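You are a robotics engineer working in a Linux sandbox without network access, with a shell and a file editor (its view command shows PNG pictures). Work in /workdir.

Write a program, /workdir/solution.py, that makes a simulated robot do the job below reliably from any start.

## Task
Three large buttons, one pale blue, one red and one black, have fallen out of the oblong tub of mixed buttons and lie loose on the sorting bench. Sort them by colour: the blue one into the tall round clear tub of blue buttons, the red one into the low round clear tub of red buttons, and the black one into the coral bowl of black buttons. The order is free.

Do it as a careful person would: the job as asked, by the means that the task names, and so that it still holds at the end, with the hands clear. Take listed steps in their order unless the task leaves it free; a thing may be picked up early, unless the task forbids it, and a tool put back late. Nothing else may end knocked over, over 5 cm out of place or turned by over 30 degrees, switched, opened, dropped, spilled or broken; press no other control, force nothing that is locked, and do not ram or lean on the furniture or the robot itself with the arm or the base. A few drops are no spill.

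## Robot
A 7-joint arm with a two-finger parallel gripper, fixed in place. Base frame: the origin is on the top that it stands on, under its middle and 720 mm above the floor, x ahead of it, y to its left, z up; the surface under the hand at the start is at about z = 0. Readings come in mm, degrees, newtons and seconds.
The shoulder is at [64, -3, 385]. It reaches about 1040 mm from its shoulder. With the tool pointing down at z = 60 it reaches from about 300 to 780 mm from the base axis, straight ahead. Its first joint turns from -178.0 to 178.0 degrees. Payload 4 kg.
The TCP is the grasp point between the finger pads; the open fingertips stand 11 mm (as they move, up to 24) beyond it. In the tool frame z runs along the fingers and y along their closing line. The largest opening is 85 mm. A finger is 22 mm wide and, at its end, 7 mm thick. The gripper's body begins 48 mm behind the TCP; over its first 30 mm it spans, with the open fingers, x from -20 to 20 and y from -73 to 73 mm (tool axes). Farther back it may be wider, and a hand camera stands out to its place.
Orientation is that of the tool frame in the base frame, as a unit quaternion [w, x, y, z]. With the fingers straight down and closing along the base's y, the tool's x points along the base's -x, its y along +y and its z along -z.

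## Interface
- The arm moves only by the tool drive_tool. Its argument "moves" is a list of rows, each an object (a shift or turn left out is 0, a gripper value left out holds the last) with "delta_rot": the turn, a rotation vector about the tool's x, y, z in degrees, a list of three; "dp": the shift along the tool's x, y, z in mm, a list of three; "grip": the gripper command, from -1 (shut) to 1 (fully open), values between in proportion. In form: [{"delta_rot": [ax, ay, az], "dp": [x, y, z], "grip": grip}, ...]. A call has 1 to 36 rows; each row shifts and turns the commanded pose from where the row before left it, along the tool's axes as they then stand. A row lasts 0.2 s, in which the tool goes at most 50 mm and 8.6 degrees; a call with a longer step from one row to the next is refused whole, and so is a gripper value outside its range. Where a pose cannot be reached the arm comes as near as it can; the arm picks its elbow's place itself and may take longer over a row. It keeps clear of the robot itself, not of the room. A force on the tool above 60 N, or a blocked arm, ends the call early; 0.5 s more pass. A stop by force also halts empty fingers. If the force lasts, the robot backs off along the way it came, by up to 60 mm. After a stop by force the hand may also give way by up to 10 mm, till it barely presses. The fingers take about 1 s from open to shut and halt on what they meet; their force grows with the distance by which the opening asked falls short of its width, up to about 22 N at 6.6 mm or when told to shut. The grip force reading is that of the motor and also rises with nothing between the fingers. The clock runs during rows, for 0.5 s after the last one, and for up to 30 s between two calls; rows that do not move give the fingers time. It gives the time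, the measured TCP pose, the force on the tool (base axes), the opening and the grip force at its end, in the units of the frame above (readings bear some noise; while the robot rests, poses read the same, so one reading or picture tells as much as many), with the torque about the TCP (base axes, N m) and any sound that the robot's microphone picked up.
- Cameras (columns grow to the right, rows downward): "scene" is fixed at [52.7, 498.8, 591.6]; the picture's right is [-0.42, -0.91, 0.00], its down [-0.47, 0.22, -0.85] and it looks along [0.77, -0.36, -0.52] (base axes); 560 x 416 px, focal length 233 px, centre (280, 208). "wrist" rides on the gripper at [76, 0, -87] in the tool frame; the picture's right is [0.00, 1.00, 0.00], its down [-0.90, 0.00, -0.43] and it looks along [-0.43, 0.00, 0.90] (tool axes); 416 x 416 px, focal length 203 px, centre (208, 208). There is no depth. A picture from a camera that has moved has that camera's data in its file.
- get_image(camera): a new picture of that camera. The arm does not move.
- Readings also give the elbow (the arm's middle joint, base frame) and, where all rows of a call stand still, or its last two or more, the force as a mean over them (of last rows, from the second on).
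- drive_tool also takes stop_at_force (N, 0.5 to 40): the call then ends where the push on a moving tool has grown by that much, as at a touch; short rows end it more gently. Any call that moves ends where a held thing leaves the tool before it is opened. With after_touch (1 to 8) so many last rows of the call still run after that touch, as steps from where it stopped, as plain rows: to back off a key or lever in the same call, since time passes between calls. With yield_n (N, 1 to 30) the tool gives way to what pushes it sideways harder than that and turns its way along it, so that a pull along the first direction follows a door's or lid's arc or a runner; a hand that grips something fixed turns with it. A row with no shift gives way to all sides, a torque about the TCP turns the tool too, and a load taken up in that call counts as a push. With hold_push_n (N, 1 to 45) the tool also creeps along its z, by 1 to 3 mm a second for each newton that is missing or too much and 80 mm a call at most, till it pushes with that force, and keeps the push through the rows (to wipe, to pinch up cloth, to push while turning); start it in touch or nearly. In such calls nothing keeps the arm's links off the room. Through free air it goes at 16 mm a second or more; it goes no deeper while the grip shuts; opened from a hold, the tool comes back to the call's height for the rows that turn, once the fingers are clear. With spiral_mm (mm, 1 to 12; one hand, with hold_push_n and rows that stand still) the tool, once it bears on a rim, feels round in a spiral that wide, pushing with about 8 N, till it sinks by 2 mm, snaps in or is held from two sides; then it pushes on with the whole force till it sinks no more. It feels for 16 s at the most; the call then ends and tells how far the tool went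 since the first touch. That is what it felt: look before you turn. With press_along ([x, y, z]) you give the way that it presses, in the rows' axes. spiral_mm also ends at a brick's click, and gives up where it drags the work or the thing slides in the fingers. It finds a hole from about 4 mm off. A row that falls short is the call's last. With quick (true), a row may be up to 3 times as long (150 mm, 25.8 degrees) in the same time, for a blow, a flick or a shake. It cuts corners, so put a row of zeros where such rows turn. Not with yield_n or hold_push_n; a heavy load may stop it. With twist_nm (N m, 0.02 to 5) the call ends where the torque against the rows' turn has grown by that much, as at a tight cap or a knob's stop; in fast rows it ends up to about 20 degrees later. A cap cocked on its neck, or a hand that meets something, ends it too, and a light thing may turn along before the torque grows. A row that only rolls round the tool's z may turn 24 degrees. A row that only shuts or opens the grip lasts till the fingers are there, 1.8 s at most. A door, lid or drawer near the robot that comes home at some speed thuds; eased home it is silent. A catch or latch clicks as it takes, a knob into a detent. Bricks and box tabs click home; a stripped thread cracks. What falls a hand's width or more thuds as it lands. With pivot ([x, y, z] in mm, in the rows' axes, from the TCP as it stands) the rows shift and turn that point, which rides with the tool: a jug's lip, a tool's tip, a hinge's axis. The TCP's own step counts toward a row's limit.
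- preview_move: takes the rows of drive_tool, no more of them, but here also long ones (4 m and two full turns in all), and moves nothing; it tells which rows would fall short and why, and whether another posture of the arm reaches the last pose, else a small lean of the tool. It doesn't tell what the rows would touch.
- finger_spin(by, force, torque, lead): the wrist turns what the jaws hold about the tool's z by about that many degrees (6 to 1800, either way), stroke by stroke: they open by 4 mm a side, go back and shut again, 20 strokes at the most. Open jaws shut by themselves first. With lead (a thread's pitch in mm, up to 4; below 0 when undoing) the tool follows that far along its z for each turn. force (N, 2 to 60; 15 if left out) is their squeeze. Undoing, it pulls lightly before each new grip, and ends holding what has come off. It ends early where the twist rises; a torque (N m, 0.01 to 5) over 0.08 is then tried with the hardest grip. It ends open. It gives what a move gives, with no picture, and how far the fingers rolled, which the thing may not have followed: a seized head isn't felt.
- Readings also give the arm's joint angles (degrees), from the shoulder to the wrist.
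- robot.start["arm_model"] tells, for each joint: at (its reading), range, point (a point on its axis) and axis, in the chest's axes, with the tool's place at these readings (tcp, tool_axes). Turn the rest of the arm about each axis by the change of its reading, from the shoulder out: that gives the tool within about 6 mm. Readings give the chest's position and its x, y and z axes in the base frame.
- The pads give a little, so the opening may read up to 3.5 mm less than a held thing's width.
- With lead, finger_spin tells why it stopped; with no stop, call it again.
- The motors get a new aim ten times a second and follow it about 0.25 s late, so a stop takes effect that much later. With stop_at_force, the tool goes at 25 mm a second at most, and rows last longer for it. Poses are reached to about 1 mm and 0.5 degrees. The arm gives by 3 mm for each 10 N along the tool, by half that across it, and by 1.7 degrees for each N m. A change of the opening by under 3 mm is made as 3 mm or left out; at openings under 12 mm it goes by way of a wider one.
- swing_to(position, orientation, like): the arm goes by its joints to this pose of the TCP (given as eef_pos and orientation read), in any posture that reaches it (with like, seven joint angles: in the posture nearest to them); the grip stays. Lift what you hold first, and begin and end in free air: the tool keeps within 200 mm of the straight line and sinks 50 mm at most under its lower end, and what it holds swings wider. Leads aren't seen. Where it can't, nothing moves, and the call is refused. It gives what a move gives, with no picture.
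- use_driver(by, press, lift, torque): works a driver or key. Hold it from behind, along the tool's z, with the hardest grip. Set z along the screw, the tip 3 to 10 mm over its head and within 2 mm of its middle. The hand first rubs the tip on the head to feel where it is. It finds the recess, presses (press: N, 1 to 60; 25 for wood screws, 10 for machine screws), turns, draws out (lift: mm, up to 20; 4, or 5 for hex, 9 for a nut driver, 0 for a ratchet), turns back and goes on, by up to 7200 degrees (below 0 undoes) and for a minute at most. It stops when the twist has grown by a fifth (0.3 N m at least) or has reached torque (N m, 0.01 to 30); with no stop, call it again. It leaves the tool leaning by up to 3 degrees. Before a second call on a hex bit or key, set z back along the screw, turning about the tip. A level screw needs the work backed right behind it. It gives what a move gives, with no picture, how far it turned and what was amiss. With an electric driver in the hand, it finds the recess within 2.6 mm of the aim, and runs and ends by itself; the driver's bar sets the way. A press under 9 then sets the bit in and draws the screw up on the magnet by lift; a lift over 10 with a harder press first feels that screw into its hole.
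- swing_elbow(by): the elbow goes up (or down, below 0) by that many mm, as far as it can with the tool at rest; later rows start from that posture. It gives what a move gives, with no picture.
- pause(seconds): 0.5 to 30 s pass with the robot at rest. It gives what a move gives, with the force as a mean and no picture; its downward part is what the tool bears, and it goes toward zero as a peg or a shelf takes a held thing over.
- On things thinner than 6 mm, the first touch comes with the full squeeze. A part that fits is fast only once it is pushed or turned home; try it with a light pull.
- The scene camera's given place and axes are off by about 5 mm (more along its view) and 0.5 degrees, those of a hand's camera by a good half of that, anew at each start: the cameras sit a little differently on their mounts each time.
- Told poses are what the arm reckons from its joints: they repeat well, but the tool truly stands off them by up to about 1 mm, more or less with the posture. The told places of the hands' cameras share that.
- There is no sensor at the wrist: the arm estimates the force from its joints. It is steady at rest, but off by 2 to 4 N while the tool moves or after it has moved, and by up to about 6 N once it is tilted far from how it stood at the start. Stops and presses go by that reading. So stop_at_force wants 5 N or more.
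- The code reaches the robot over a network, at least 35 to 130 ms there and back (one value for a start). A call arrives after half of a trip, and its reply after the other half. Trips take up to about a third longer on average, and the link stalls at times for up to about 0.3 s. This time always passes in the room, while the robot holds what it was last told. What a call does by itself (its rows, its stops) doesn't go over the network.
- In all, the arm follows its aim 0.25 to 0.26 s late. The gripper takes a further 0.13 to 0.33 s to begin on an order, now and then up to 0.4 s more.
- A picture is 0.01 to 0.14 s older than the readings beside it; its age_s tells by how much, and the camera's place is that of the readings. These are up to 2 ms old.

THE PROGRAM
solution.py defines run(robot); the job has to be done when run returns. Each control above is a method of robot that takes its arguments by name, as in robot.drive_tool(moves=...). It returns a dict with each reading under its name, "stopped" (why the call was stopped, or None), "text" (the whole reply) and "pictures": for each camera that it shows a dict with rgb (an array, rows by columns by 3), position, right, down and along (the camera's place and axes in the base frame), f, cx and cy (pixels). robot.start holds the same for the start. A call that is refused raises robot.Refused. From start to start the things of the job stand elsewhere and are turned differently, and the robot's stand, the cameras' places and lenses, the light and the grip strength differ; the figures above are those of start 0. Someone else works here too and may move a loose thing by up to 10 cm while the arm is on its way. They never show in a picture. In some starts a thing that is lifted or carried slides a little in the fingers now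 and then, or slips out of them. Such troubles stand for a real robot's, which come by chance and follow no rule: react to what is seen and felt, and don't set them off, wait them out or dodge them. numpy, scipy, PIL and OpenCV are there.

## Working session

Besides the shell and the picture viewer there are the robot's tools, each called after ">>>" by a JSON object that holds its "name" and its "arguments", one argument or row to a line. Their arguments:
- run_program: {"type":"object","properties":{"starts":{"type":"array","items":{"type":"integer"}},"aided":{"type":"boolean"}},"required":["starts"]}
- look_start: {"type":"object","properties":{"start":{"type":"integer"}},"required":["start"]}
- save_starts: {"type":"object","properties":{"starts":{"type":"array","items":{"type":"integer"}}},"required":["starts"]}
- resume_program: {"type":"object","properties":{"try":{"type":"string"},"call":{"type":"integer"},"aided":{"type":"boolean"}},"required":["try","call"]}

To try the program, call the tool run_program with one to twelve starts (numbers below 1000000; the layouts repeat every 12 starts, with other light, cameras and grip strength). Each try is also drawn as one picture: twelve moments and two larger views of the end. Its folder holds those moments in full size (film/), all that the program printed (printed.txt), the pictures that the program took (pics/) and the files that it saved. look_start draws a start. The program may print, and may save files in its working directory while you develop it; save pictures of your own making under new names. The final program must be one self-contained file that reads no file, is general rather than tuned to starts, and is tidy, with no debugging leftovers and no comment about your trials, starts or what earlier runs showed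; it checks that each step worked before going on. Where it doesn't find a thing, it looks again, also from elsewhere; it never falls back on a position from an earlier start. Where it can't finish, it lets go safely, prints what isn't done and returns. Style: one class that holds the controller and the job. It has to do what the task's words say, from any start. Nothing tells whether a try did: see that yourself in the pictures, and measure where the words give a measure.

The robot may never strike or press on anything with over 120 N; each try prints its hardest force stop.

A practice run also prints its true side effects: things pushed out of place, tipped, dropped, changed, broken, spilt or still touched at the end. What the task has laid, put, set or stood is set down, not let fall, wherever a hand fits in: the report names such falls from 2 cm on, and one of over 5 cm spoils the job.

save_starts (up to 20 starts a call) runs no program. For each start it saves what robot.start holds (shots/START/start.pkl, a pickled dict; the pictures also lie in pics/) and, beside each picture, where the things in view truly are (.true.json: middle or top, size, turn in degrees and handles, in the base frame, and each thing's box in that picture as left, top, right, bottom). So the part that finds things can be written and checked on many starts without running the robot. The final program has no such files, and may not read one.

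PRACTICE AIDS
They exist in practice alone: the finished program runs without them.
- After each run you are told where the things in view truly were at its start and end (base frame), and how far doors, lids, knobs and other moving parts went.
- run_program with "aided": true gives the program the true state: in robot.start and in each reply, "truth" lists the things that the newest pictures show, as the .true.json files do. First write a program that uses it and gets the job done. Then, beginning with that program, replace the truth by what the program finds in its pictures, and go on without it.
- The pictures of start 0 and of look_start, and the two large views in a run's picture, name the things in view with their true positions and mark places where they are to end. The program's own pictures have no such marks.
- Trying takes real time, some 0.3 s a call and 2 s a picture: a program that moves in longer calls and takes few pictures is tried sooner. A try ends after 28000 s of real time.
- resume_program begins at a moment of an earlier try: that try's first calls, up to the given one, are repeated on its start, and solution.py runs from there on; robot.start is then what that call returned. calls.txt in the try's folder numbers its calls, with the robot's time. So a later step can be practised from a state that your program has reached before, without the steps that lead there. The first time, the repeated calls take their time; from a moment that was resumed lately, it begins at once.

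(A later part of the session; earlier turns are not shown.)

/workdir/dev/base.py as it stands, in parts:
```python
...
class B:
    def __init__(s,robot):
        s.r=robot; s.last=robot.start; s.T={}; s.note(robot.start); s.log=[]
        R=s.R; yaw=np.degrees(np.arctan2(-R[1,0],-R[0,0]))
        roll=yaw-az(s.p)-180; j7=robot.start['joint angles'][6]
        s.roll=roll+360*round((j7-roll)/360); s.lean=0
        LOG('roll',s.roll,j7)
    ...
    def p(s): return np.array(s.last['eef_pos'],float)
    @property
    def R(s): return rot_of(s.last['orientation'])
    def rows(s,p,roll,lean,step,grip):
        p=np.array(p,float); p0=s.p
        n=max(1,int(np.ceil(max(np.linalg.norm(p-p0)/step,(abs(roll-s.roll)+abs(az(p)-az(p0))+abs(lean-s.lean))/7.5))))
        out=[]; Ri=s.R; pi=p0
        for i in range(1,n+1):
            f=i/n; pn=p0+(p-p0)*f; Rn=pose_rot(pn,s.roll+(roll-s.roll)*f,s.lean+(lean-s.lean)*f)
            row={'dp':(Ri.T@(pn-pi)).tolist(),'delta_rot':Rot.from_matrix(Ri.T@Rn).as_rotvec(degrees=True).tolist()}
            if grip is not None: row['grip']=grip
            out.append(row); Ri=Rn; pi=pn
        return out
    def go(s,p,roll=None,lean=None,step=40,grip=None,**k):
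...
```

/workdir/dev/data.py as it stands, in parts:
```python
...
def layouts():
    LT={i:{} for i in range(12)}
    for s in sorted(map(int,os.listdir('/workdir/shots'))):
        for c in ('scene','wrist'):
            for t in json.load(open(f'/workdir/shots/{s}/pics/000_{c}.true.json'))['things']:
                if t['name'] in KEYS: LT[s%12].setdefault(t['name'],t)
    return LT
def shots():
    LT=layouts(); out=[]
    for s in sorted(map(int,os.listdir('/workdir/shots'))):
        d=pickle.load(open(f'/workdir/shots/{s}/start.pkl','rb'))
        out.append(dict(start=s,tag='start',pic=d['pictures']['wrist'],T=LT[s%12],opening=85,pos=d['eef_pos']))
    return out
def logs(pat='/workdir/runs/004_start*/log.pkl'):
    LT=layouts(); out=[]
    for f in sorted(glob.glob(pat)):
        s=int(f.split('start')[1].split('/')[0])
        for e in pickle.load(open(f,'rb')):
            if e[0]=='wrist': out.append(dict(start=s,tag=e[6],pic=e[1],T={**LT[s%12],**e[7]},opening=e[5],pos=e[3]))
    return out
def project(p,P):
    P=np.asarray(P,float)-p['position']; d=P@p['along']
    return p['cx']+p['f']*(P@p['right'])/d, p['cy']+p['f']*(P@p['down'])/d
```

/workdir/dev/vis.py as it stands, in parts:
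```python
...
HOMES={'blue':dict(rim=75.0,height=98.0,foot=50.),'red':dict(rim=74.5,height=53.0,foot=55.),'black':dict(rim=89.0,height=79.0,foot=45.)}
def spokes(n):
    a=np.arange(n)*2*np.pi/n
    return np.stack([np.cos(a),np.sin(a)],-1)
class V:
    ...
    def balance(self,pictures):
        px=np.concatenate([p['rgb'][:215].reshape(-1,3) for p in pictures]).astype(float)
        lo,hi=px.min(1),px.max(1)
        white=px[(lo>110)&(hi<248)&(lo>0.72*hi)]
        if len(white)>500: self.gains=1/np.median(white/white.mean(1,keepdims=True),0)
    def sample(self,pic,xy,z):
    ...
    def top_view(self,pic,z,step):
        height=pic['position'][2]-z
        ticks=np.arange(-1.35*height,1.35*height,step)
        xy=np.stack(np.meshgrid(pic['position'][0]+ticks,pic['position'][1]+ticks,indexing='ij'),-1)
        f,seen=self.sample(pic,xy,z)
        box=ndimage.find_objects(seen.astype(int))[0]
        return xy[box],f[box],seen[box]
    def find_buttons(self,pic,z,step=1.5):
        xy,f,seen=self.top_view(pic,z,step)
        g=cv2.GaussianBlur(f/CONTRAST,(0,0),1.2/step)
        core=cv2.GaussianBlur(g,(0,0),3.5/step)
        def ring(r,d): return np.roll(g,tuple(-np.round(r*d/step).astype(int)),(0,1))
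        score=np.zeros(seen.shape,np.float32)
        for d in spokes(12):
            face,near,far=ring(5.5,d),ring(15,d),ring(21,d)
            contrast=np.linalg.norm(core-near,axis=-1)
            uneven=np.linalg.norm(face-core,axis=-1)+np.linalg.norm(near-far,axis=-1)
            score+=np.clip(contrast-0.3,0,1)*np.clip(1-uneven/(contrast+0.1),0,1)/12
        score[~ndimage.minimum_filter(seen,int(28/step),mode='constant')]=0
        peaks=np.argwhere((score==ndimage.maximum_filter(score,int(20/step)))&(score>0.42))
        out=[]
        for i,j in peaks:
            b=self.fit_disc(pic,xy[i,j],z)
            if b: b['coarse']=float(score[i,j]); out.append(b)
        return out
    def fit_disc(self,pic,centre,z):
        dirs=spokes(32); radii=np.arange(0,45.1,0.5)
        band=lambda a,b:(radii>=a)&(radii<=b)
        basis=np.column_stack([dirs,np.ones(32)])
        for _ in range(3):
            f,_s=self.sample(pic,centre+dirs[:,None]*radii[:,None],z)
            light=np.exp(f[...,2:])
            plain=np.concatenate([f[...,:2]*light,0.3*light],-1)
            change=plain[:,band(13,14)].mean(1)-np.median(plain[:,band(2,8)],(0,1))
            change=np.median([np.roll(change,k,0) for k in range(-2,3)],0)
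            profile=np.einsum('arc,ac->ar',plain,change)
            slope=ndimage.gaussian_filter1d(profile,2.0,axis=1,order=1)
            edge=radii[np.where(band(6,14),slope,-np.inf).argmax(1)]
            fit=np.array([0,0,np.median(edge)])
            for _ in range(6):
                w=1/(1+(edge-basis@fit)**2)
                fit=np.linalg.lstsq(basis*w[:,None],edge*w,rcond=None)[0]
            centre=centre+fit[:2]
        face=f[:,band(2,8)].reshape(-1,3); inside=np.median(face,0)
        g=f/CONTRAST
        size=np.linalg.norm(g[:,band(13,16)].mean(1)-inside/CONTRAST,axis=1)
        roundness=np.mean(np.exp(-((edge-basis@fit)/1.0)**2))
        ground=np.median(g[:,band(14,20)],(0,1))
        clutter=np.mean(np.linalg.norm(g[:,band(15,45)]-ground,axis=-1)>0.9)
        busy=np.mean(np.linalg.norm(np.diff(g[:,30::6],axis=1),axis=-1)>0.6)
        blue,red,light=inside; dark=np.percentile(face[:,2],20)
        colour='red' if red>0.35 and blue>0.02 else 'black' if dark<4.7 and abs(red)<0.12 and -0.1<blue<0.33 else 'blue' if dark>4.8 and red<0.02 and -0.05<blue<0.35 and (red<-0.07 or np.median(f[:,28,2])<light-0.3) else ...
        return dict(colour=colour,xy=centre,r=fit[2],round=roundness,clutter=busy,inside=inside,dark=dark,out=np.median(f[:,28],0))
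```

View /workdir/dev/s.png

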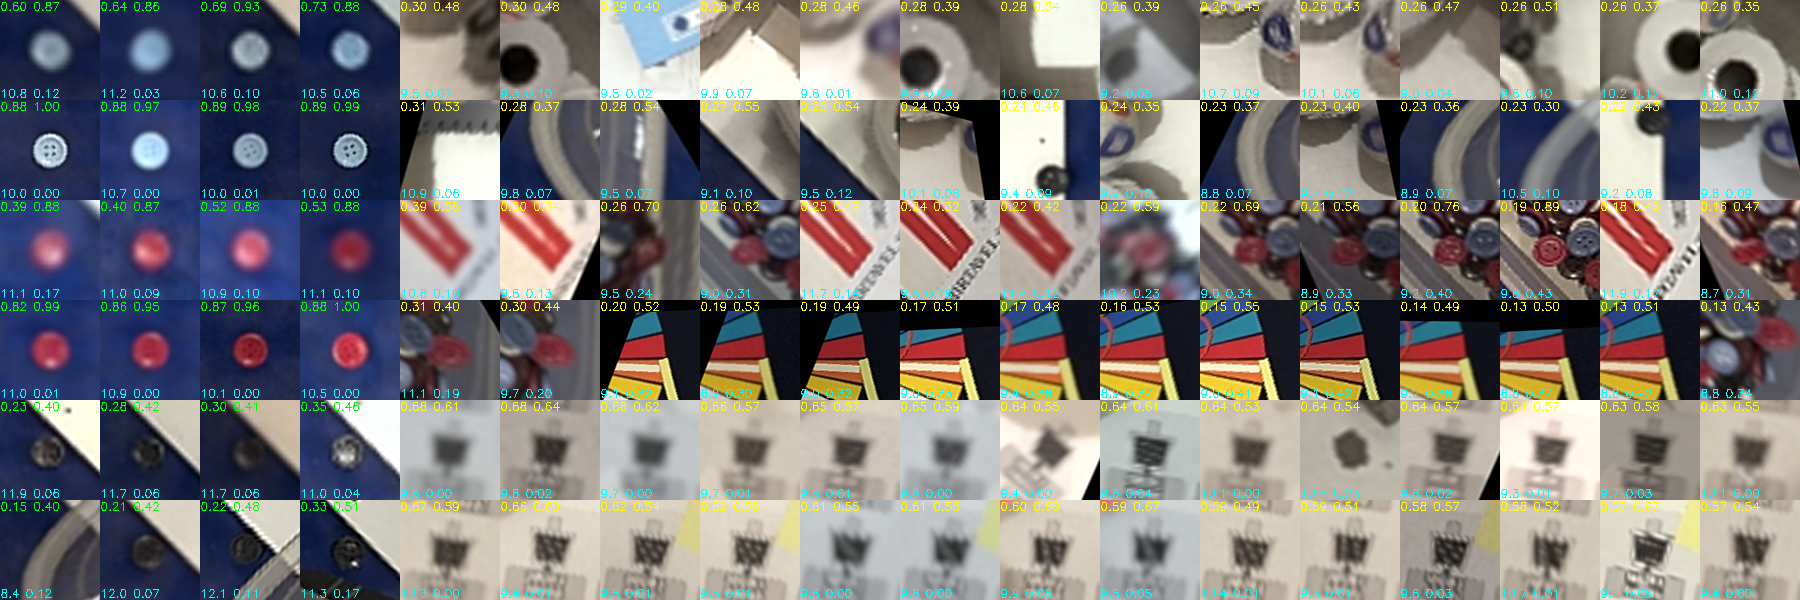

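```bash
cd /workdir; python3 - <<'E'
s=open('dev/vis.py').read()
a=s.index("            change=plain[:,band(13,14)]"); b=s.index("        face=f[:,band(2,8)]")
s=s[:a]+'''            around=plain[:,band(12.5,14.5)].mean(1)-np.median(plain[:,band(2,8)],(0,1))
            change=np.median(around,0)
            clear=np.linalg.norm(around-change,axis=1)<0.7*np.linalg.norm(change)
            if clear.sum()<14: return None
            slope=ndimage.gaussian_filter1d(plain@change,2.0,axis=1,order=1)
            slope=ndimage.gaussian_filter1d(slope,0.6,axis=0,mode='wrap')
            edge=radii[np.where(band(6,14),slope,-np.inf).argmax(1)]
            fit=np.array([0,0,np.median(edge[clear])])
            for _ in range(6):
                w=clear/(1+(edge-basis@fit)**2)
                fit=np.linalg.lstsq(basis*w[:,None],edge*w,rcond=None)[0]
            centre=centre+np.clip(fit[:2],-4,4)
'''+s[b:]
s=s.replace("roundness=np.mean(np.exp(-((edge-basis@fit)/1.0)**2))","roundness=np.sum(clear*np.exp(-((edge-basis@fit)/1.0)**2))/max(clear.sum(),22)")
open('dev/vis.py','w').write(s)
E
python3 dev/tb.py; python3 dev/fp.py
```

```text
miss 5 start extra large black button [515. 290.   2.]
miss 15 start extra large red button [377. 294.   2.]
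miss 56 start extra large red button [390. 274.   2.]
miss 12 over low clear tub extra large black button [399. 228.   2.]
miss 5 after tall clear tub extra large black button [515. 290.   2.]
miss 8 mid extra large red button extra large black button [494. 228.   2.]
miss 8 over low clear tub extra large black button [494. 228.   2.]
miss 8 after low clear tub extra large black button [494. 228.   2.]
miss 9 mid extra large blue button extra large black button [502. 305.   2.]
miss 9 mid extra large red button extra large black button [502. 305.   2.]
167 0.4079298601892894
1 blue 46 coarse[0.76 0.83 0.88 0.91 0.92] r[10.   10.04 10.44 10.99 11.3 ] round[0.86 0.88 0.94 0.98 1.  ] clutter[0.   0.   0.   0.05 0.12] dark[4.85 4.99 5.15 5.38 5.42]
1 red 54 coarse[0.52 0.67 0.85 0.89 0.92] r[ 9.85  9.88 10.24 11.03 11.14] round[0.83 0.88 0.95 0.98 1.  ] clutter[0.   0.   0.02 0.11 0.16] dark[4.1  4.16 4.39 4.88 5.02]
1 black 57 coarse[0.52 0.65 0.74 0.83 0.93] r[ 8.36  8.95  9.5   9.95 10.2 ] round[0.64 0.72 0.88 0.95 0.99] clutter[0.03 0.04 0.06 0.1  0.11] dark[3.36 3.6  3.86 4.45 4.63]
1 None 3404 coarse[0.42 0.43 0.52 0.72 0.93] r[ 5.7   6.14  8.28 11.55 14.24] round[0.25 0.41 0.65 0.91 1.  ] clutter[0.   0.02 0.29 0.63 0.76] dark[2.63 3.56 4.32 5.24 5.56]
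0 blue 7 coarse[0.89 0.89 0.9  0.92 0.92] r[10.   10.   10.   10.68 10.75] round[0.97 0.98 1.   1.   1.  ] clutter[0.   0.   0.   0.01 0.01] dark[4.98 5.01 5.17 5.39 5.42]
0 red 8 coarse[0.85 0.86 0.89 0.92 0.93] r[10.02 10.02 10.39 10.93 11.  ] round[0.94 0.94 0.99 1.   1.  ] clutter[0.   0.   0.   0.01 0.02] dark[4.24 4.27 4.6  4.71 4.72]
0 black 28 coarse[0.55 0.66 0.78 0.86 0.86] r[ 9.36  9.46  9.78 10.26 10.38] round[0.78 0.8  0.93 0.98 0.99] clutter[0.03 0.04 0.05 0.1  0.2 ] dark[3.52 3.61 3.86 4.29 4.48]
0 None 1824 coarse[0.42 0.43 0.54 0.74 0.93] r[ 5.84  6.09  8.18 11.9  15.36] round[0.2  0.43 0.65 0.85 0.99] clutter[0.   0.02 0.28 0.65 0.79] dark[2.57 3.71 4.36 5.18 5.59]
blue 1 misclass []
  nFP 119
blue 0 misclass []
  nFP 30
red 1 misclass []
  nFP 59
red 0 misclass []
  nFP 39
black 1 misclass []
  nFP 482
black 0 misclass []
  nFP 488
```

View /workdir/dev/s.png

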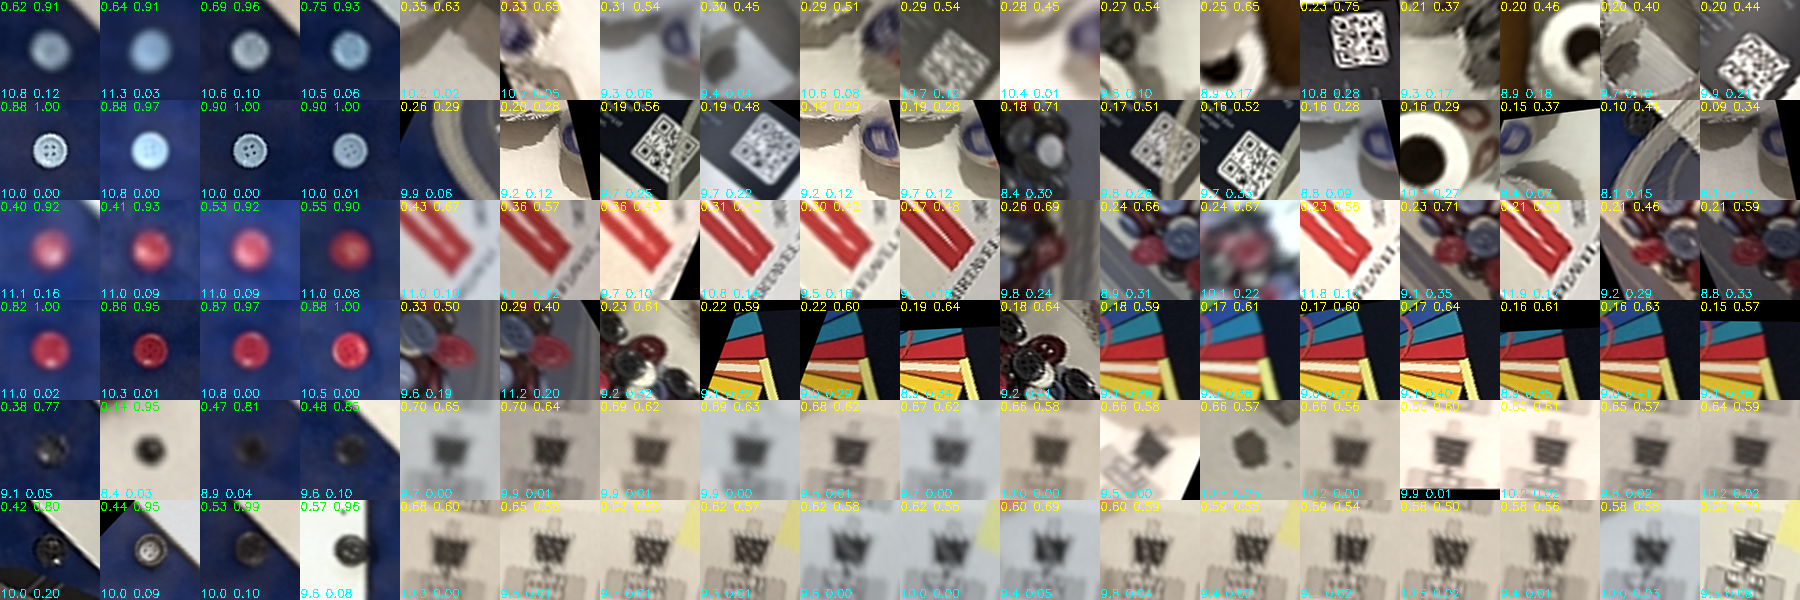

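```bash
cd /workdir; cat >> dev/vis.py <<'E'
    @staticmethod
    def share(mask,seen,inner,outer,step):
        """Part of the ring from inner to outer round each point that the mask covers."""
        n=int(outer/step); r=np.hypot(*np.mgrid[-n:n+1,-n:n+1])*step
        k=((r>=inner)&(r<=outer)).astype(np.float32); k/=k.sum()
        total=lambda m: cv2.filter2D(m.astype(np.float32),-1,k,borderType=cv2.BORDER_CONSTANT)
        return total(mask&seen)/np.maximum(total(seen),0.75)
    def find_homes(self,pic,step=3.0):
        xy,f,seen=self.top_view(pic,self.level+22,step)
        blue,red,light=np.moveaxis(f,-1,0)
        share=lambda m,a,b:self.share(m,seen,a,b,step)
        crimson=(red>0.45)&(blue>0.03)
        coral=(red>0.4)&(blue>-0.18)&(blue<0.02)
        pale=(blue-red>0.16)&(blue<0.35)&(light>4.55)
        dark=(light<4.2)&(blue<0.35)&(red<0.3)
        scores={'red':share(crimson,0,42)-share(crimson|coral,62,72),
                'black':np.minimum(share(dark,0,32),1.3*share(coral,58,80)),
                'blue':np.minimum(1.4*share(pale,0,33),1)-4*share(pale,48,62)}
        out={}
        for colour,s in scores.items():
            s=cv2.GaussianBlur(s.astype(np.float32),(0,0),2)
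            i=np.unravel_index(s.argmax(),s.shape); out[colour]=(float(s[i]),xy[i])
        specks=cv2.blur(np.abs(light-cv2.GaussianBlur(light,(0,0),2)),(9,9))
        reds=share(crimson,0,32)
        heap=(share((light<4.6)&(blue<0.45),0,14)>0.55)&(specks>0.06)&seen
        heap=ndimage.binary_opening(ndimage.binary_fill_holes(heap),iterations=8)
        out['dbg']=(xy,heap,reds)
        return out
    def fit_rim(self,pic,colour,guess,z=None):
        home=HOMES[colour]; z=self.level+home['height']+3 if z is None else z
        ticks=np.arange(-130,130.1,1.0)
        xy=np.stack(np.meshgrid(guess[0]+ticks,guess[1]+ticks,indexing='ij'),-1)
        f,seen=self.sample(pic,xy,z)
        g=cv2.GaussianBlur(f*np.float32([1,1,1]),(0,0),1.0)
        gx,gy=np.gradient(g,axis=(0,1))
        size=np.sqrt((gx**2+gy**2).sum(-1))
        best=(-1,)
        dirs=spokes(90); n=34; m=130
        votes=[]
        for d in dirs:
            along=np.linalg.norm(gx*d[0]+gy*d[1],axis=-1)
            votes.append(np.where(seen,(along/(size+0.004))**4,0.2).astype(np.float32))
        for r in home['rim']+np.arange(-4,4.1,1):
            acc=0
            for d,vv in zip(dirs,votes):
                i,j=np.round(m+r*d).astype(int)
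                acc=acc+vv[i-n:i+n+1,j-n:j+n+1]
            acc=cv2.GaussianBlur(acc/len(dirs),(0,0),0.8)
            k=np.unravel_index(acc.argmax(),acc.shape)
            if acc[k]>best[0]: best=(float(acc[k]),guess+np.array(k)-n,r,float(np.median(acc)))
        return best
E
cat > dev/tc.py <<'E'
import sys,time; sys.path.insert(0,'dev')
from data import *; from vis import *
np.set_printoptions(precision=2,suppress=True,linewidth=200)
E=shots()+[e for e in logs() if e['tag']=='survey' or e['tag'][:4] in('over','abov','afte')]
G={}
for e in E: G.setdefault(e['start'],[]).append(e['pic'])
N={'blue':'tall clear tub','red':'low clear tub','black':'coral bowl'}
S={}
for e in E:
    v=V(); v.balance(G[e['start']]); p=dict(e['pic']); p['wide']=0.3 if e['opening']<50 else 0.7
    o=v.find_homes(p)
    for c,n in N.items():
        t=np.array(e['T'][n]['centre'][:2]); d=np.linalg.norm(o[c][1]-t)
        vis=v.sample(p,t+45*spokes(8),20.)[1].all()
        if d<45: 
            if vis: S.setdefault((c,'hit'),[]).append(o[c][0]); S.setdefault((c,'err'),[]).append(d)
            if vis and o[c][0]<0.45: print('weak',e['start'],e['tag'],c,o[c][0])
        else:
            S.setdefault((c,'false'),[]).append(o[c][0])
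            if vis or o[c][0]>.45: print('wrong',e['start'],e['tag'],c,o[c],vis)
        if e['tag'].endswith(n):
            r=v.fit_rim(p,c,o[c][1]); k=e['tag'][:4]
            S.setdefault((c,k,'rimerr'),[]).append(np.linalg.norm(r[1]-t)); S.setdefault((c,k,'rimscore'),[]).append(r[0]);S.setdefault((c,k,'bg'),[]).append(r[3]); S.setdefault((c,k,'r'),[]).append(r[2])
for k in sorted(S): print(k,len(S[k]),np.percentile(S[k],[0,10,50,90,100]))
E
python3 dev/tc.py
```

```text
wrong 13 start blue (0.5684854984283447, array([ 541.45, -144.45])) False
wrong 28 start blue (0.45759743452072144, array([ 633.54, -155.76])) False
wrong 55 start blue (0.9516662359237671, array([ 580.51, -199.49])) False
wrong 6 over coral bowl blue (0.47427287697792053, array([ 712.58, -217.02])) False
('black', 'abov', 'bg') 7 [0.17 0.18 0.19 0.2  0.2 ]
('black', 'abov', 'r') 7 [85.  86.8 91.  93.  93. ]
('black', 'abov', 'rimerr') 7 [0.85 1.19 1.7  4.1  4.58]
('black', 'abov', 'rimscore') 7 [0.63 0.64 0.66 0.67 0.68]
('black', 'afte', 'bg') 7 [0.19 0.19 0.21 0.22 0.22]
('black', 'afte', 'r') 7 [86.  87.2 91.  92.4 93. ]
('black', 'afte', 'rimerr') 7 [0.46 0.96 2.07 3.72 3.96]
('black', 'afte', 'rimscore') 7 [0.68 0.68 0.68 0.69 0.69]
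('black', 'err') 43 [ 0.66  2.08  8.13 16.66 31.46]
('black', 'false') 50 [0.   0.01 0.02 0.06 0.2 ]
('black', 'hit') 43 [0.77 0.92 0.98 0.99 1.  ]
('black', 'over', 'bg') 7 [0.18 0.18 0.19 0.2  0.2 ]
('black', 'over', 'r') 7 [87.  87.6 91.  92.4 93. ]
('black', 'over', 'rimerr') 7 [0.52 0.98 1.65 3.45 4.05]
('black', 'over', 'rimscore') 7 [0.69 0.69 0.7  0.71 0.71]
('blue', 'abov', 'bg') 7 [0.19 0.19 0.19 0.2  0.2 ]
('blue', 'abov', 'r') 7 [73.  73.6 77.  78.4 79. ]
('blue', 'abov', 'rimerr') 7 [0.51 0.63 1.26 3.77 4.22]
('blue', 'abov', 'rimscore') 7 [0.46 0.46 0.5  0.52 0.53]
('blue', 'afte', 'bg') 7 [0.18 0.18 0.19 0.19 0.19]
('blue', 'afte', 'r') 7 [74.  74.6 77.  78.4 79. ]
('blue', 'afte', 'rimerr') 7 [0.35 0.36 1.57 2.69 3.32]
('blue', 'afte', 'rimscore') 7 [0.48 0.51 0.54 0.55 0.56]
('blue', 'err') 56 [ 4.08  7.98 12.76 16.58 25.04]
('blue', 'false') 63 [0.   0.04 0.15 0.23 0.95]
('blue', 'hit') 56 [0.57 0.78 0.92 0.94 0.95]
('blue', 'over', 'bg') 7 [0.18 0.18 0.19 0.19 0.19]
('blue', 'over', 'r') 7 [74.  74.6 77.  78.4 79. ]
('blue', 'over', 'rimerr') 7 [0.83 1.21 1.94 2.51 2.55]
('blue', 'over', 'rimscore') 7 [0.48 0.53 0.56 0.58 0.59]
('red', 'abov', 'bg') 7 [0.18 0.18 0.19 0.2  0.22]
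('red', 'abov', 'r') 7 [73.5 74.1 76.5 77.9 78.5]
('red', 'abov', 'rimerr') 7 [0.55 0.71 1.39 2.51 3.42]
('red', 'abov', 'rimscore') 7 [0.42 0.42 0.43 0.44 0.44]
('red', 'afte', 'bg') 7 [0.18 0.19 0.19 0.2  0.21]
('red', 'afte', 'r') 7 [73.5 74.1 76.5 77.5 77.5]
('red', 'afte', 'rimerr') 7 [0.51 0.79 1.35 2.13 2.65]
('red', 'afte', 'rimscore') 7 [0.39 0.39 0.4  0.42 0.42]
('red', 'err') 75 [ 0.67  2.55  5.5   7.89 12.48]
('red', 'false') 10 [0.   0.06 0.08 0.26 0.28]
('red', 'hit') 75 [0.57 0.65 0.81 0.93 0.96]
('red', 'over', 'bg') 7 [0.2  0.2  0.2  0.21 0.21]
('red', 'over', 'r') 7 [73.5 74.1 76.5 77.9 78.5]
('red', 'over', 'rimerr') 7 [0.24 0.82 1.6  2.81 2.94]
('red', 'over', 'rimscore') 7 [0.43 0.44 0.47 0.48 0.48]
```

```bash
cd /workdir; cat >> dev/vis.py <<'E'
    def find_mixed(self,pic,step=3.0):
        xy,f,seen=self.top_view(pic,self.level+40,step)
        blue,red,light=np.moveaxis(f,-1,0)
        share=lambda m,a,b:self.share(m,seen,a,b,step)
        white=np.percentile(light[seen],90)
        heap=share((light<white-0.55)&(blue<0.4)&((red<0.4)|(blue>0.02)),0,12)>0.55
        reds=share((red>0.35)&(blue>0.03),0,36)
        heap=ndimage.binary_fill_holes(heap&seen&(reds>0.03)&(reds<0.55))
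        labels,n=ndimage.label(ndimage.binary_opening(heap,np.ones((3,3)),iterations=7))
        best=None
        for k in range(1,n+1):
            pts=xy[labels==k].astype(np.float32)
            centre,(a,b),angle=cv2.minAreaRect(pts)
            if a<b: a,b,angle=b,a,angle+90
            area=len(pts)*step**2
            s=area/(a*b+1)*np.exp(-((a-215)/70)**2-((b-145)/50)**2)
            if best is None or s>best[0]: best=(s,np.array(centre),angle,a,b)
        return best
E
cat > dev/tm.py <<'E'
import sys,time; sys.path.insert(0,'dev')
from data import *; from vis import *
np.set_printoptions(precision=2,suppress=True,linewidth=200)
E=shots()+[e for e in logs() if e['tag']=='survey']
G={}
for e in E: G.setdefault(e['start'],[]).append(e['pic'])
S=[];F=[]
for e in E:
    v=V(); v.balance(G[e['start']]); p=dict(e['pic']); p['wide']=0.7
    o=v.find_mixed(p); t=e['T']['oblong clear tub']; c=np.array(t['centre'][:2])
    vis=v.sample(p,c+110*spokes(8),40.)[1].all()
    if o is None:
        if vis: print('none',e['start'])
        continue
    row=[o[0],np.linalg.norm(o[1]-c),(o[2]-t['yaw']+90)%180-90,o[3],o[4]]
    (S if vis else F).append(row)
print(len(S));print(np.percentile(S,[0,10,50,90,100],axis=0))
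F=np.array(F); print(F[np.argsort(-F[:,0])][:14])
E
python3 dev/tm.py
```

```text
32
[[  0.39   0.41  -3.6  195.   138.  ]
 [  0.43   6.46  -0.28 210.08 154.52]
 [  0.56  12.     2.   214.65 175.63]
 [  0.82  16.72   4.27 218.5  184.55]
 [  0.87  19.55   7.53 227.78 186.68]]
[[  0.82   6.91   2.   216.37 142.13]
 [  0.8    6.66   2.   207.89 144.25]
 [  0.7    3.4    0.26 199.31 137.5 ]
 [  0.69  17.2  -19.04 231.19 132.2 ]
 [  0.64  23.88  47.   201.   165.  ]
 [  0.59  37.34 -43.   180.   144.  ]
 [  0.57  11.21   3.4  218.79 172.86]
 [  0.57  25.56  47.   183.   156.  ]
 [  0.55  14.43  12.01 215.29 174.  ]
 [  0.52   9.76   5.37 211.27 176.39]
 [  0.51  31.24  47.   171.   144.  ]
 [  0.51  11.02 -43.   198.   174.  ]
 [  0.45  12.6    2.   224.86 182.43]
 [  0.25  62.04  47.   165.   105.  ]]
```

```bash
cd /workdir; cat > sorter.py <<'E'
"""Sort three loose buttons by colour into their tubs, guided by the wrist camera and by touch.

Lengths are in mm and angles in degrees, in the base frame. The tool's attitude is a heading
(where the camera side of the hand faces) and a tilt (a level vector: the way the fingers point
off the vertical, its length the angle). Roll is the heading counted from straight outward.
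"""
from types import SimpleNamespace

import cv2
import numpy as np
from scipy import ndimage, sparse
from scipy.sparse.csgraph import dijkstra
from scipy.spatial.transform import Rotation

COLOURS = ("blue", "red", "black")
BUTTON_RADIUS = 10.0
BUTTON_THICKNESS = 4.0

# A rim is a rectangle of half sides `core`, grown by `radius`; the wall draws in by `taper`
# down to the foot. A button is let go `fill` above the foot, on those that lie there.
TUBS = {
    "blue": dict(name="tall tub", core=(0, 0), radius=76, height=98, taper=27, fill=12),
    "red": dict(name="low tub", core=(0, 0), radius=76, height=53, taper=20, fill=14),
    "black": dict(name="coral bowl", core=(0, 0), radius=90, height=79, taper=28, fill=22),
    "mixed": dict(name="oblong tub", core=(90, 53), radius=40, height=61, taper=18, fill=38),
}

TIP = 23.5                  # from the TCP to the ends of the nearly shut fingers
PAD = 11.0                  # half the width of a finger
PICK_OPENING = 31.0
FULL_OPENING = 85.0
# The hand's outline at the picking opening: height over the fingertips, half x, half y.
HAND = np.array([(0, 11, 23), (20, 11, 27), (38, 14, 32), (55, 19, 46), (72, 20, 60),
                 (88, 22, 68), (102, 38, 68), (140, 45, 50)], float)
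CAMERA_CORNERS = [(x, y, TIP - 92) for x in (50, 75, 100) for y in (-25, 0, 25)]
WRIST_RANGE = (262.0, 705.0)    # easy distances from the shoulder to the wrist
WORK_RANGE = (135.0, 800.0)     # distances from the first joint's axis that a leaning tool reaches

CARRY_HEIGHT = 150.0        # TCP heights over the bench: fingertips just clear of every rim,
SEARCH_HEIGHT = 240.0       # a look at a part of the bench,
SURVEY_HEIGHT = 370.0       # and a look at most of it

# Colours are handled as (blueness, redness, log brightness); these steps are plainly visible.
CONTRAST = np.array([0.25, 0.2, 0.4], np.float32)


class ButtonSorter:
    """Drives the arm, reads its pictures and does the job."""

    def __init__(self, robot):
        self.robot = robot
        self.reading = robot.start
        model = robot.start["arm_model"]
        joints = np.array(model["point"], float)
        self.shoulder = np.append(joints[0, :2], joints[1, 2]) + robot.start["chest position"]
        self.wrist_length = np.linalg.norm(joints[5] - model["tcp"])
        self.white_gains = np.ones(3)
        self.tubs = {}              # colour: shape and place
        self.sightings = []         # discs seen and not yet looked at closely
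        self.ruled_out = []         # places where a disc proved to be no button
        self.picked_at = []         # places where buttons lay
        self.touches = []           # (height felt, height seen minus height felt) at each pick

    # ------------------------------------------------------------------ geometry

    @staticmethod
    def unit(angle):
        angle = np.radians(angle)
        return np.stack([np.cos(angle), np.sin(angle)], -1)

    @classmethod
    def spokes(cls, count):
        return cls.unit(np.arange(count) * 360.0 / count)

    @staticmethod
    def rotation(heading, tilt):
        lean = Rotation.from_rotvec([tilt[1], -tilt[0], 0.0], degrees=True)
        return lean * Rotation.from_euler("xz", [180.0, heading], degrees=True)

    @property
    def level(self):
        """The bench's height, as far as it has been felt."""
        return min((felt for felt, _ in self.touches), default=0.0)

    def azimuth(self, point):
        return np.degrees(np.arctan2(point[1] - self.shoulder[1], point[0] - self.shoulder[0]))

    def outreach(self, xy):
        return np.linalg.norm(np.asarray(xy)[..., :2] - self.shoulder[:2], axis=-1)

    def polar(self, reach, azimuth):
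        return self.shoulder[:2] + reach * self.unit(azimuth)

    def in_easy_reach(self, tcp, finger_axis):
        span = np.linalg.norm(tcp - self.wrist_length * finger_axis - self.shoulder, axis=-1)
        return (span >= WRIST_RANGE[0]) & (span <= WRIST_RANGE[1])

    def pose_over(self, xy, height, roll, aim=0.0):
        """A pose over xy that leans as little as reach allows. Its axis meets xy `aim` lower."""
        azimuth = self.azimuth(xy)
        for lean in sorted(range(-36, 37), key=abs):
            tilt = lean * self.unit(azimuth)
            axis = self.rotation(0.0, tilt).apply([0, 0, 1])
            tcp = np.append(xy + aim * axis[:2] / axis[2], self.level + height)
            if self.in_easy_reach(tcp, axis):
                break
        return tcp, azimuth + roll, tilt

    def beyond_rim(self, tub, xy):
        """How far points lie outside a tub's rim, seen from above; below 0 inside."""
        c, s = self.unit(tub.angle)
        q = np.abs((xy - tub.xy) @ np.array([[c, -s], [s, c]])) - tub.core
        return np.linalg.norm(np.maximum(q, 0), axis=-1) + np.minimum(q.max(-1), 0) - tub.radius

    def beyond_wall(self, tub, points):
        """How far points lie outside a tub's wall at their own height, and over its rim."""
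        over = points[..., 2] - self.level - tub.height - BUTTON_THICKNESS
        inset = tub.taper * np.clip(-over / tub.height, 0, 1)
        return self.beyond_rim(tub, points[..., :2]) + inset, over

    # ------------------------------------------------------------------ the arm

    @property
    def position(self):
        return np.array(self.reading["eef_pos"], float)

    @property
    def pose(self):
        """Position, heading and tilt; the heading is unwound as the last joint is."""
        tool = Rotation.from_quat(np.roll(self.reading["orientation"], -1))
        axis = tool.apply([0, 0, 1])
        tilt = axis[:2] / max(np.hypot(*axis[:2]), 1e-9) * np.degrees(np.arccos(min(-axis[2], 1)))
        heading = (self.rotation(0.0, tilt).inv() * tool).as_rotvec(degrees=True)[2] * -1
        wound = self.azimuth(self.position) + self.reading["joint angles"][6]
        return self.position, heading + 360 * round((wound - heading) / 360), tilt

    @property
    def roll(self):
        return self.pose[1] - self.azimuth(self.position)

    @property
    def holding(self):
        return abs(self.reading["opening"] - 2 * BUTTON_RADIUS + 0.5) < 3.0

    def drive(self, rows, **options):
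        """Runs rows; tells whether they ran without a stop."""
        for first in range(0, len(rows), 36):
            self.reading = self.robot.drive_tool(moves=rows[first:first + 36], **options)
            if self.reading["stopped"]:
                return False
        return True

    def move(self, *poses, step=45.0, **options):
        """Goes through poses on straight lines, `step` mm a row at most."""
        rows = []
        last = self.pose
        at, tool = last[0], self.rotation(*last[1:])
        for pose in poses:
            turn = abs(pose[1] - last[1]) + np.linalg.norm(pose[2] - last[2])
            count = int(max(np.linalg.norm(pose[0] - last[0]) / step, turn / 8.0)) + 1
            for part in np.arange(1, count + 1) / count:
                point, heading, tilt = (a + part * (b - a) for a, b in zip(last, pose))
                turned = self.rotation(heading, tilt)
                rows.append({"dp": tool.inv().apply(point - at).tolist(),
                             "delta_rot": (tool.inv() * turned).as_rotvec(degrees=True).tolist()})
                at, tool = point, turned
            last = pose
        return self.drive(rows, **options)

    def shift_up(self, by, **options):
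        point, heading, tilt = self.pose
        return self.move((point + [0, 0, by], heading, tilt), **options)

    def withdraw(self):
        """Backs out along the fingers to the carrying height."""
        point, heading, tilt = self.pose
        if point[2] < self.level + CARRY_HEIGHT - 5:
            self.move((self.back_along(point, heading, tilt), heading, tilt))

    def back_along(self, point, heading, tilt):
        axis = self.rotation(heading, tilt).apply([0, 0, 1])
        return point + axis * (self.level + CARRY_HEIGHT - point[2]) / axis[2]

    def travel(self, xy, height, roll, aim=0.0):
        """Goes on an arc round the base to a pose over xy, never under the carrying height."""
        self.withdraw()
        goal = self.pose_over(xy, height, roll, aim)
        ends = np.array([(self.outreach(p), self.azimuth(p), p[2] - self.level, r)
                         for p, r in ((self.position, self.roll), (goal[0], roll))])
        count = int(abs(ends[1, 1] - ends[0, 1]) / 15) + 2
        via = [self.pose_over(self.polar(reach, azimuth), up, rolled)
               for reach, azimuth, up, rolled in np.linspace(*ends, count)[1:-1]]
        return self.move(*via, goal)

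    def roll_to(self, roll):
        turn = self.roll - roll
        count = int(abs(turn) / 23) + 1
        if abs(turn) > 2:
            self.drive([{"delta_rot": [0.0, 0.0, turn / count]}] * count)

    def open_to(self, opening):
        if opening == 0 or abs(self.reading["opening"] - opening) > 3:
            self.drive([{"grip": 2 * opening / FULL_OPENING - 1}])

    def overlook(self, azimuth):
        """Goes high over the bench, and into the plain elbow-up posture where a swing can."""
        self.withdraw()
        if self.position[2] < self.level + SEARCH_HEIGHT:
            self.travel(self.position[:2], SURVEY_HEIGHT - 70, self.roll)
        xy = self.polar(490.0, azimuth)
        tool = self.rotation(azimuth, 14.0 * self.unit(azimuth))
        try:
            self.reading = self.robot.swing_to(
                position=[*xy.tolist(), self.level + SURVEY_HEIGHT],
                orientation=np.roll(tool.as_quat(), 1).tolist(),
                like=[float(azimuth), 15.0, 0.0, 95.0, 0.0, 55.0, 0.0])
        except self.robot.Refused:
            self.travel(xy, SURVEY_HEIGHT, 0.0)

    # ------------------------------------------------------------------ pictures

    def look(self):
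        picture = self.robot.get_image(camera="wrist")["pictures"]["wrist"]
        return dict(picture, rgb=picture["rgb"].astype(np.float32), opening=self.reading["opening"])

    def balance_white(self, pictures):
        """Takes the colour cast from the bright, nearly grey parts of the pictures."""
        pixels = np.concatenate([p["rgb"][:int(p["cy"])].reshape(-1, 3) for p in pictures])
        low, high = pixels.min(1), pixels.max(1)
        white = pixels[(low > 110) & (high < 248) & (low > 0.72 * high)]
        if len(white) > 500:
            self.white_gains = 1 / np.median(white / white.mean(1, keepdims=True), 0)

    def sample(self, picture, xy, z):
        """The colours at points xy of the level plane z, and which of them are in view."""
        ray = np.concatenate([xy, np.full(xy.shape[:-1] + (1,), z)], -1) - picture["position"]
        depth = np.maximum(ray @ picture["along"], 1.0)
        u, v = ray @ picture["right"] / depth, ray @ picture["down"] / depth
        column = (picture["cx"] + picture["f"] * u - 0.5).astype(np.float32)
        row = (picture["cy"] + picture["f"] * v - 0.5).astype(np.float32)
        rows, columns = picture["rgb"].shape[:2]
        hand = (v > 0.27) | ((v > 0.05) & (np.abs(u) < (picture["opening"] + 44) / 220))
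        between_fingers = (v < 0.55) & (np.abs(u) < (picture["opening"] - 40) / 150)
        seen = ((column >= 0) & (column <= columns - 1) & (row >= 0) & (row <= rows - 1)
                & (between_fingers | ~hand))
        rgb = cv2.remap(picture["rgb"], column, row, cv2.INTER_LINEAR,
                        borderMode=cv2.BORDER_REPLICATE) * self.white_gains
        mean = rgb.mean(-1) + 12
        colours = [(rgb[..., 2] - rgb[..., 1]) / mean, (rgb[..., 0] - rgb[..., 1]) / mean, np.log(mean)]
        return np.stack(colours, -1).astype(np.float32), seen

    @staticmethod
    def grid(centre, half, step):
        ticks = np.arange(-half, half + step / 2, step)
        return np.stack(np.meshgrid(centre[0] + ticks, centre[1] + ticks, indexing="ij"), -1)

    def top_view(self, picture, z, step):
        """The picture redrawn on the level plane z: points, colours, and which are in view."""
        xy = self.grid(picture["position"], 1.35 * (picture["position"][2] - z), step)
        colours, seen = self.sample(picture, xy, z)
        box = ndimage.find_objects(seen.astype(int))[0]
        return xy[box], colours[box], seen[box]

    @staticmethod
    def on_ray(sighting, z):
        """Where the line of sight through a sighting meets the level plane z."""
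        eye = sighting.picture["position"]
        return eye[:2] + (sighting.xy - eye[:2]) * (eye[2] - z) / (eye[2] - sighting.z)

    def triangulate(self, first, second):
        """Where two lines of sight meet, and by how much they miss each other."""
        low, high = (self.on_ray(first, z) - self.on_ray(second, z) for z in (0.0, 1.0))
        z = low @ (low - high) / np.sum((low - high) ** 2)
        a, b = self.on_ray(first, z), self.on_ray(second, z)
        return np.append((a + b) / 2, z), np.linalg.norm(a - b)

    # ------------------------------------------------------------------ seeing buttons

    def find_discs(self, picture, step=1.5):
        """All button-sized discs of the three colours that lie in reach and are not put away."""
        z = self.level + BUTTON_THICKNESS
        xy, colours, seen = self.top_view(picture, z, step)
        fine = cv2.GaussianBlur(colours / CONTRAST, (0, 0), 1.2 / step)
        core = cv2.GaussianBlur(fine, (0, 0), 3.5 / step)
        score = np.zeros(seen.shape, np.float32)
        for spoke in self.spokes(12):
            face, near, far = (np.roll(fine, tuple(-np.round(r * spoke / step).astype(int)), (0, 1))
                               for r in (5.5, 15, 21))
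            contrast = np.linalg.norm(core - near, axis=-1)
            uneven = np.linalg.norm(face - core, axis=-1) + np.linalg.norm(near - far, axis=-1)
            score += np.clip(contrast - 0.3, 0, 1) * np.clip(1 - uneven / (contrast + 0.1), 0, 1) / 12
        reach = self.outreach(xy)
        score *= ndimage.minimum_filter(seen, int(26 / step), mode="constant")
        score *= (reach > WORK_RANGE[0]) & (reach < WORK_RANGE[1])
        discs = []
        for peak in np.argwhere((score == ndimage.maximum_filter(score, int(20 / step))) & (score > 0.36)):
            disc = self.fit_disc(picture, xy[tuple(peak)], z)
            if disc and not self.put_away(disc):
                disc.quality *= min(1.0, score[tuple(peak)] / 0.65)
                discs.append(disc)
        return discs

    def fit_disc(self, picture, xy, z):
        """Fits a circle to the edge round xy, names its colour and rates it as a button, 0 to 1."""
        spokes, radii = self.spokes(32), np.arange(0, 20.1, 0.5)
        basis = np.column_stack([spokes, np.ones(len(spokes))])
        face, fringe = (radii >= 2) & (radii <= 8), (radii >= 12.5) & (radii <= 14.5)
        for _ in range(3):
            colours, _ = self.sample(picture, xy + spokes[:, None] * radii[:, None], z)
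            light = np.exp(colours[..., 2:])
            linear = np.concatenate([colours[..., :2] * light, 0.3 * light], -1)
            around = linear[:, fringe].mean(1) - np.median(linear[:, face], (0, 1))
            change = np.median(around, 0)
            # Spokes that end on something other than the usual ground have no say.
            clear = np.linalg.norm(around - change, axis=1) < 0.7 * np.linalg.norm(change)
            if clear.sum() < 14:
                return None
            slope = ndimage.gaussian_filter1d(linear @ change, 2.0, axis=1, order=1)
            slope = ndimage.gaussian_filter1d(slope, 0.6, axis=0, mode="wrap")
            edge = radii[np.where((radii >= 6) & (radii <= 14), slope, -np.inf).argmax(1)]
            fit = np.array([0, 0, np.median(edge[clear])])
            for _ in range(6):
                weight = clear / (1 + (edge - basis @ fit) ** 2)
                fit = np.linalg.lstsq(basis * weight[:, None], edge * weight, rcond=None)[0]
            xy = xy + np.clip(fit[:2], -4, 4)
        ground = np.median(colours[clear][:, radii >= 13], (0, 1))
        colour = self.name_colour(colours[:, face].reshape(-1, 3), ground)
        if colour is None:
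            return None
        roundness = np.sum(clear * np.exp(-(edge - basis @ fit) ** 2)) / max(clear.sum(), 22)
        misfit = max(abs(fit[2] - BUTTON_RADIUS - 0.2) - 1.0, 0.0)
        return SimpleNamespace(picture=picture, xy=xy, z=z, colour=colour, ground=ground,
                               quality=roundness ** 2 * np.exp(-misfit ** 2))

    @staticmethod
    def name_colour(face, ground):
        """A black button may glint and a blue one wash out, so their darkest parts decide."""
        blue, red, light = np.median(face, 0)
        darkest = np.percentile(face[:, 2], 20)
        if red > 0.35 and blue > 0.02:
            return "red"
        if darkest < 4.65 and -0.1 < red < 0.2 and -0.1 < blue < 0.33:
            return "black"
        washed_out = darkest > 4.85 and red < 0.03 and light > ground[2] + 0.3
        if -0.05 < blue < 0.35 and darkest > 4.4 and (red < -0.08 or washed_out):
            return "blue"
        return None

    def put_away(self, disc):
        """Whether a disc lies among the buttons of its own tub or of the mixed one."""
        for key in (disc.colour, "mixed"):
            if key in self.tubs:
                tub = self.tubs[key]
                z = self.level + tub.fill + BUTTON_THICKNESS
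                if self.beyond_wall(tub, np.append(self.on_ray(disc, z), z))[0] < 4:
                    return True
        return False

    # ------------------------------------------------------------------ seeing tubs

    def find_heaps(self, picture, step=3.0):
        """For each tub, where its buttons seem to lie: (likelihood, place, angle)."""
        xy, colours, seen = self.top_view(picture, self.level + 25, step)
        blue, red, light = np.moveaxis(colours, -1, 0)

        def share(mask, inner, outer):
            n = int(outer / step)
            r = np.hypot(*np.mgrid[-n:n + 1, -n:n + 1]) * step
            ring = ((r >= inner) & (r <= outer)).astype(np.float32)
            covered, known = (cv2.filter2D(m.astype(np.float32), -1, ring / ring.sum(),
                                           borderType=cv2.BORDER_CONSTANT) for m in (mask & seen, seen))
            return covered / np.maximum(known, 0.75)

        crimson = (red > 0.4) & (blue > 0.03)
        coral = (red > 0.4) & (blue > -0.18) & (blue < 0.02)
        pale_blue = (blue - red > 0.16) & (blue < 0.35) & (light > 4.55)
        dark = (light < 4.2) & (blue < 0.35) & (red < 0.3)
        scores = {"blue": np.minimum(1.4 * share(pale_blue, 0, 33), 1) - 4 * share(pale_blue, 48, 62),
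                  "red": share(crimson, 0, 42) - share(crimson | coral, 62, 72),
                  "black": np.minimum(share(dark, 0, 32), 1.3 * share(coral, 58, 80))}
        heaps = {}
        for key, score in scores.items():
            score = cv2.GaussianBlur(score.astype(np.float32), (0, 0), 2)
            peaks = (score == ndimage.maximum_filter(score, 25)) & (score > 0.25)
            heaps[key] = [(likelihood, place, 0.0) for likelihood, place in zip(score[peaks], xy[peaks])]

        # The mixed heap is a wide, darkish patch that is speckled with red all over.
        darkish = (light < np.percentile(light[seen], 90) - 0.55) & (blue < 0.4) & ~coral
        reds = share(crimson, 0, 36)
        patch = ndimage.binary_fill_holes((share(darkish, 0, 12) > 0.55) & seen & (reds > 0.03) & (reds < 0.55))
        labels, count = ndimage.label(ndimage.binary_opening(patch, np.ones((3, 3)), iterations=7))
        heaps["mixed"] = []
        for label in range(1, count + 1):
            points = xy[labels == label].astype(np.float32)
            centre, sides, angle = cv2.minAreaRect(points)
            likelihood = np.exp(-((max(sides) - 220) / 90) ** 2 - ((min(sides) - 160) / 70) ** 2)
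            if likelihood > 0.25:
                heaps["mixed"].append((likelihood, np.array(centre), angle + 90 * (sides[0] < sides[1])))
        return heaps

    def fit_rim(self, picture, key, xy, angle, slack=36):
        """Lays a tub's rim, near xy, where most edges of the picture run along it."""
        tub = SimpleNamespace(**TUBS[key], picture=picture, quality=0.0)
        tub.z = self.level + tub.height + BUTTON_THICKNESS
        half = int(np.hypot(*tub.core) + tub.radius) + slack + 10
        colours, seen = self.sample(picture, self.grid(xy, half, 1.0), tub.z)
        gx, gy = np.gradient(cv2.GaussianBlur(colours, (0, 0), 1.0), axis=(0, 1))
        strength = (np.sqrt((gx ** 2 + gy ** 2).sum(-1)) + 0.004) ** 2
        xx, yy, cross = ((g * seen[..., None]).sum(-1) / strength for g in (gx * gx, gy * gy, gx * gy))
        unseen = np.float32(0.2) * ~seen
        oblong = any(tub.core)
        for turn in angle + (np.arange(-10, 10.1, 2) if oblong else np.zeros(1)):
            for grown in range(-4, 5, 2 if oblong else 1):
                votes = 0.0
                points, normals = self.outline(tub.core, tub.radius + grown, turn)
                for (i, j), (c, s) in zip(np.round(points + half).astype(int), normals.tolist()):
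                    cut = np.s_[i - slack:i + slack + 1, j - slack:j + slack + 1]
                    votes = votes + (c * c * xx[cut] + s * s * yy[cut] + 2 * c * s * cross[cut]) ** 2 + unseen[cut]
                votes = cv2.GaussianBlur(votes / len(points), (0, 0), 0.8)
                if votes.max() > tub.quality:
                    tub.quality, tub.angle = float(votes.max()), turn
                    tub.xy = xy + np.unravel_index(votes.argmax(), votes.shape) - slack
        return tub

    def outline(self, core, radius, angle, count=90):
        """Points round a rounded rectangle, and the outward directions there."""
        points = self.spokes(count) * (np.array(core) + radius) * 1.2
        nearest = np.clip(points, -np.array(core), core)
        normals = (points - nearest) / np.linalg.norm(points - nearest, axis=1, keepdims=True)
        c, s = self.unit(angle)
        turn = np.array([[c, s], [-s, c]])
        return (nearest + radius * normals) @ turn, normals @ turn

    def find_tub(self, picture, key, heaps):
        """The likeliest tub of a kind in a picture: a heap of its buttons with a rim round it."""
        best = None
        for likelihood, xy, angle in sorted(heaps[key], key=lambda heap: -heap[0])[:3]:
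            heap = SimpleNamespace(picture=picture, xy=xy, z=self.level + 25)
            tub = self.fit_rim(picture, key, self.on_ray(heap, self.level + TUBS[key]["fill"] + 4), angle)
            tub.quality = (tub.quality - 0.27) * likelihood
            if tub.quality > (best.quality if best else 0.0):
                best = tub
        return best

    def study(self, pictures):
        """Notes the tubs and the loose discs that pictures show."""
        found = {}
        for picture in pictures:
            heaps = self.find_heaps(picture)
            for key in TUBS:
                tub = self.find_tub(picture, key, heaps)
                if tub and (key not in found or tub.quality > found[key].quality):
                    found[key] = tub
        for key, tub in found.items():
            if key not in self.tubs or tub.quality > 0.5 * self.tubs[key].quality:
                self.tubs[key] = tub
        for picture in pictures:
            self.sightings += self.find_discs(picture)

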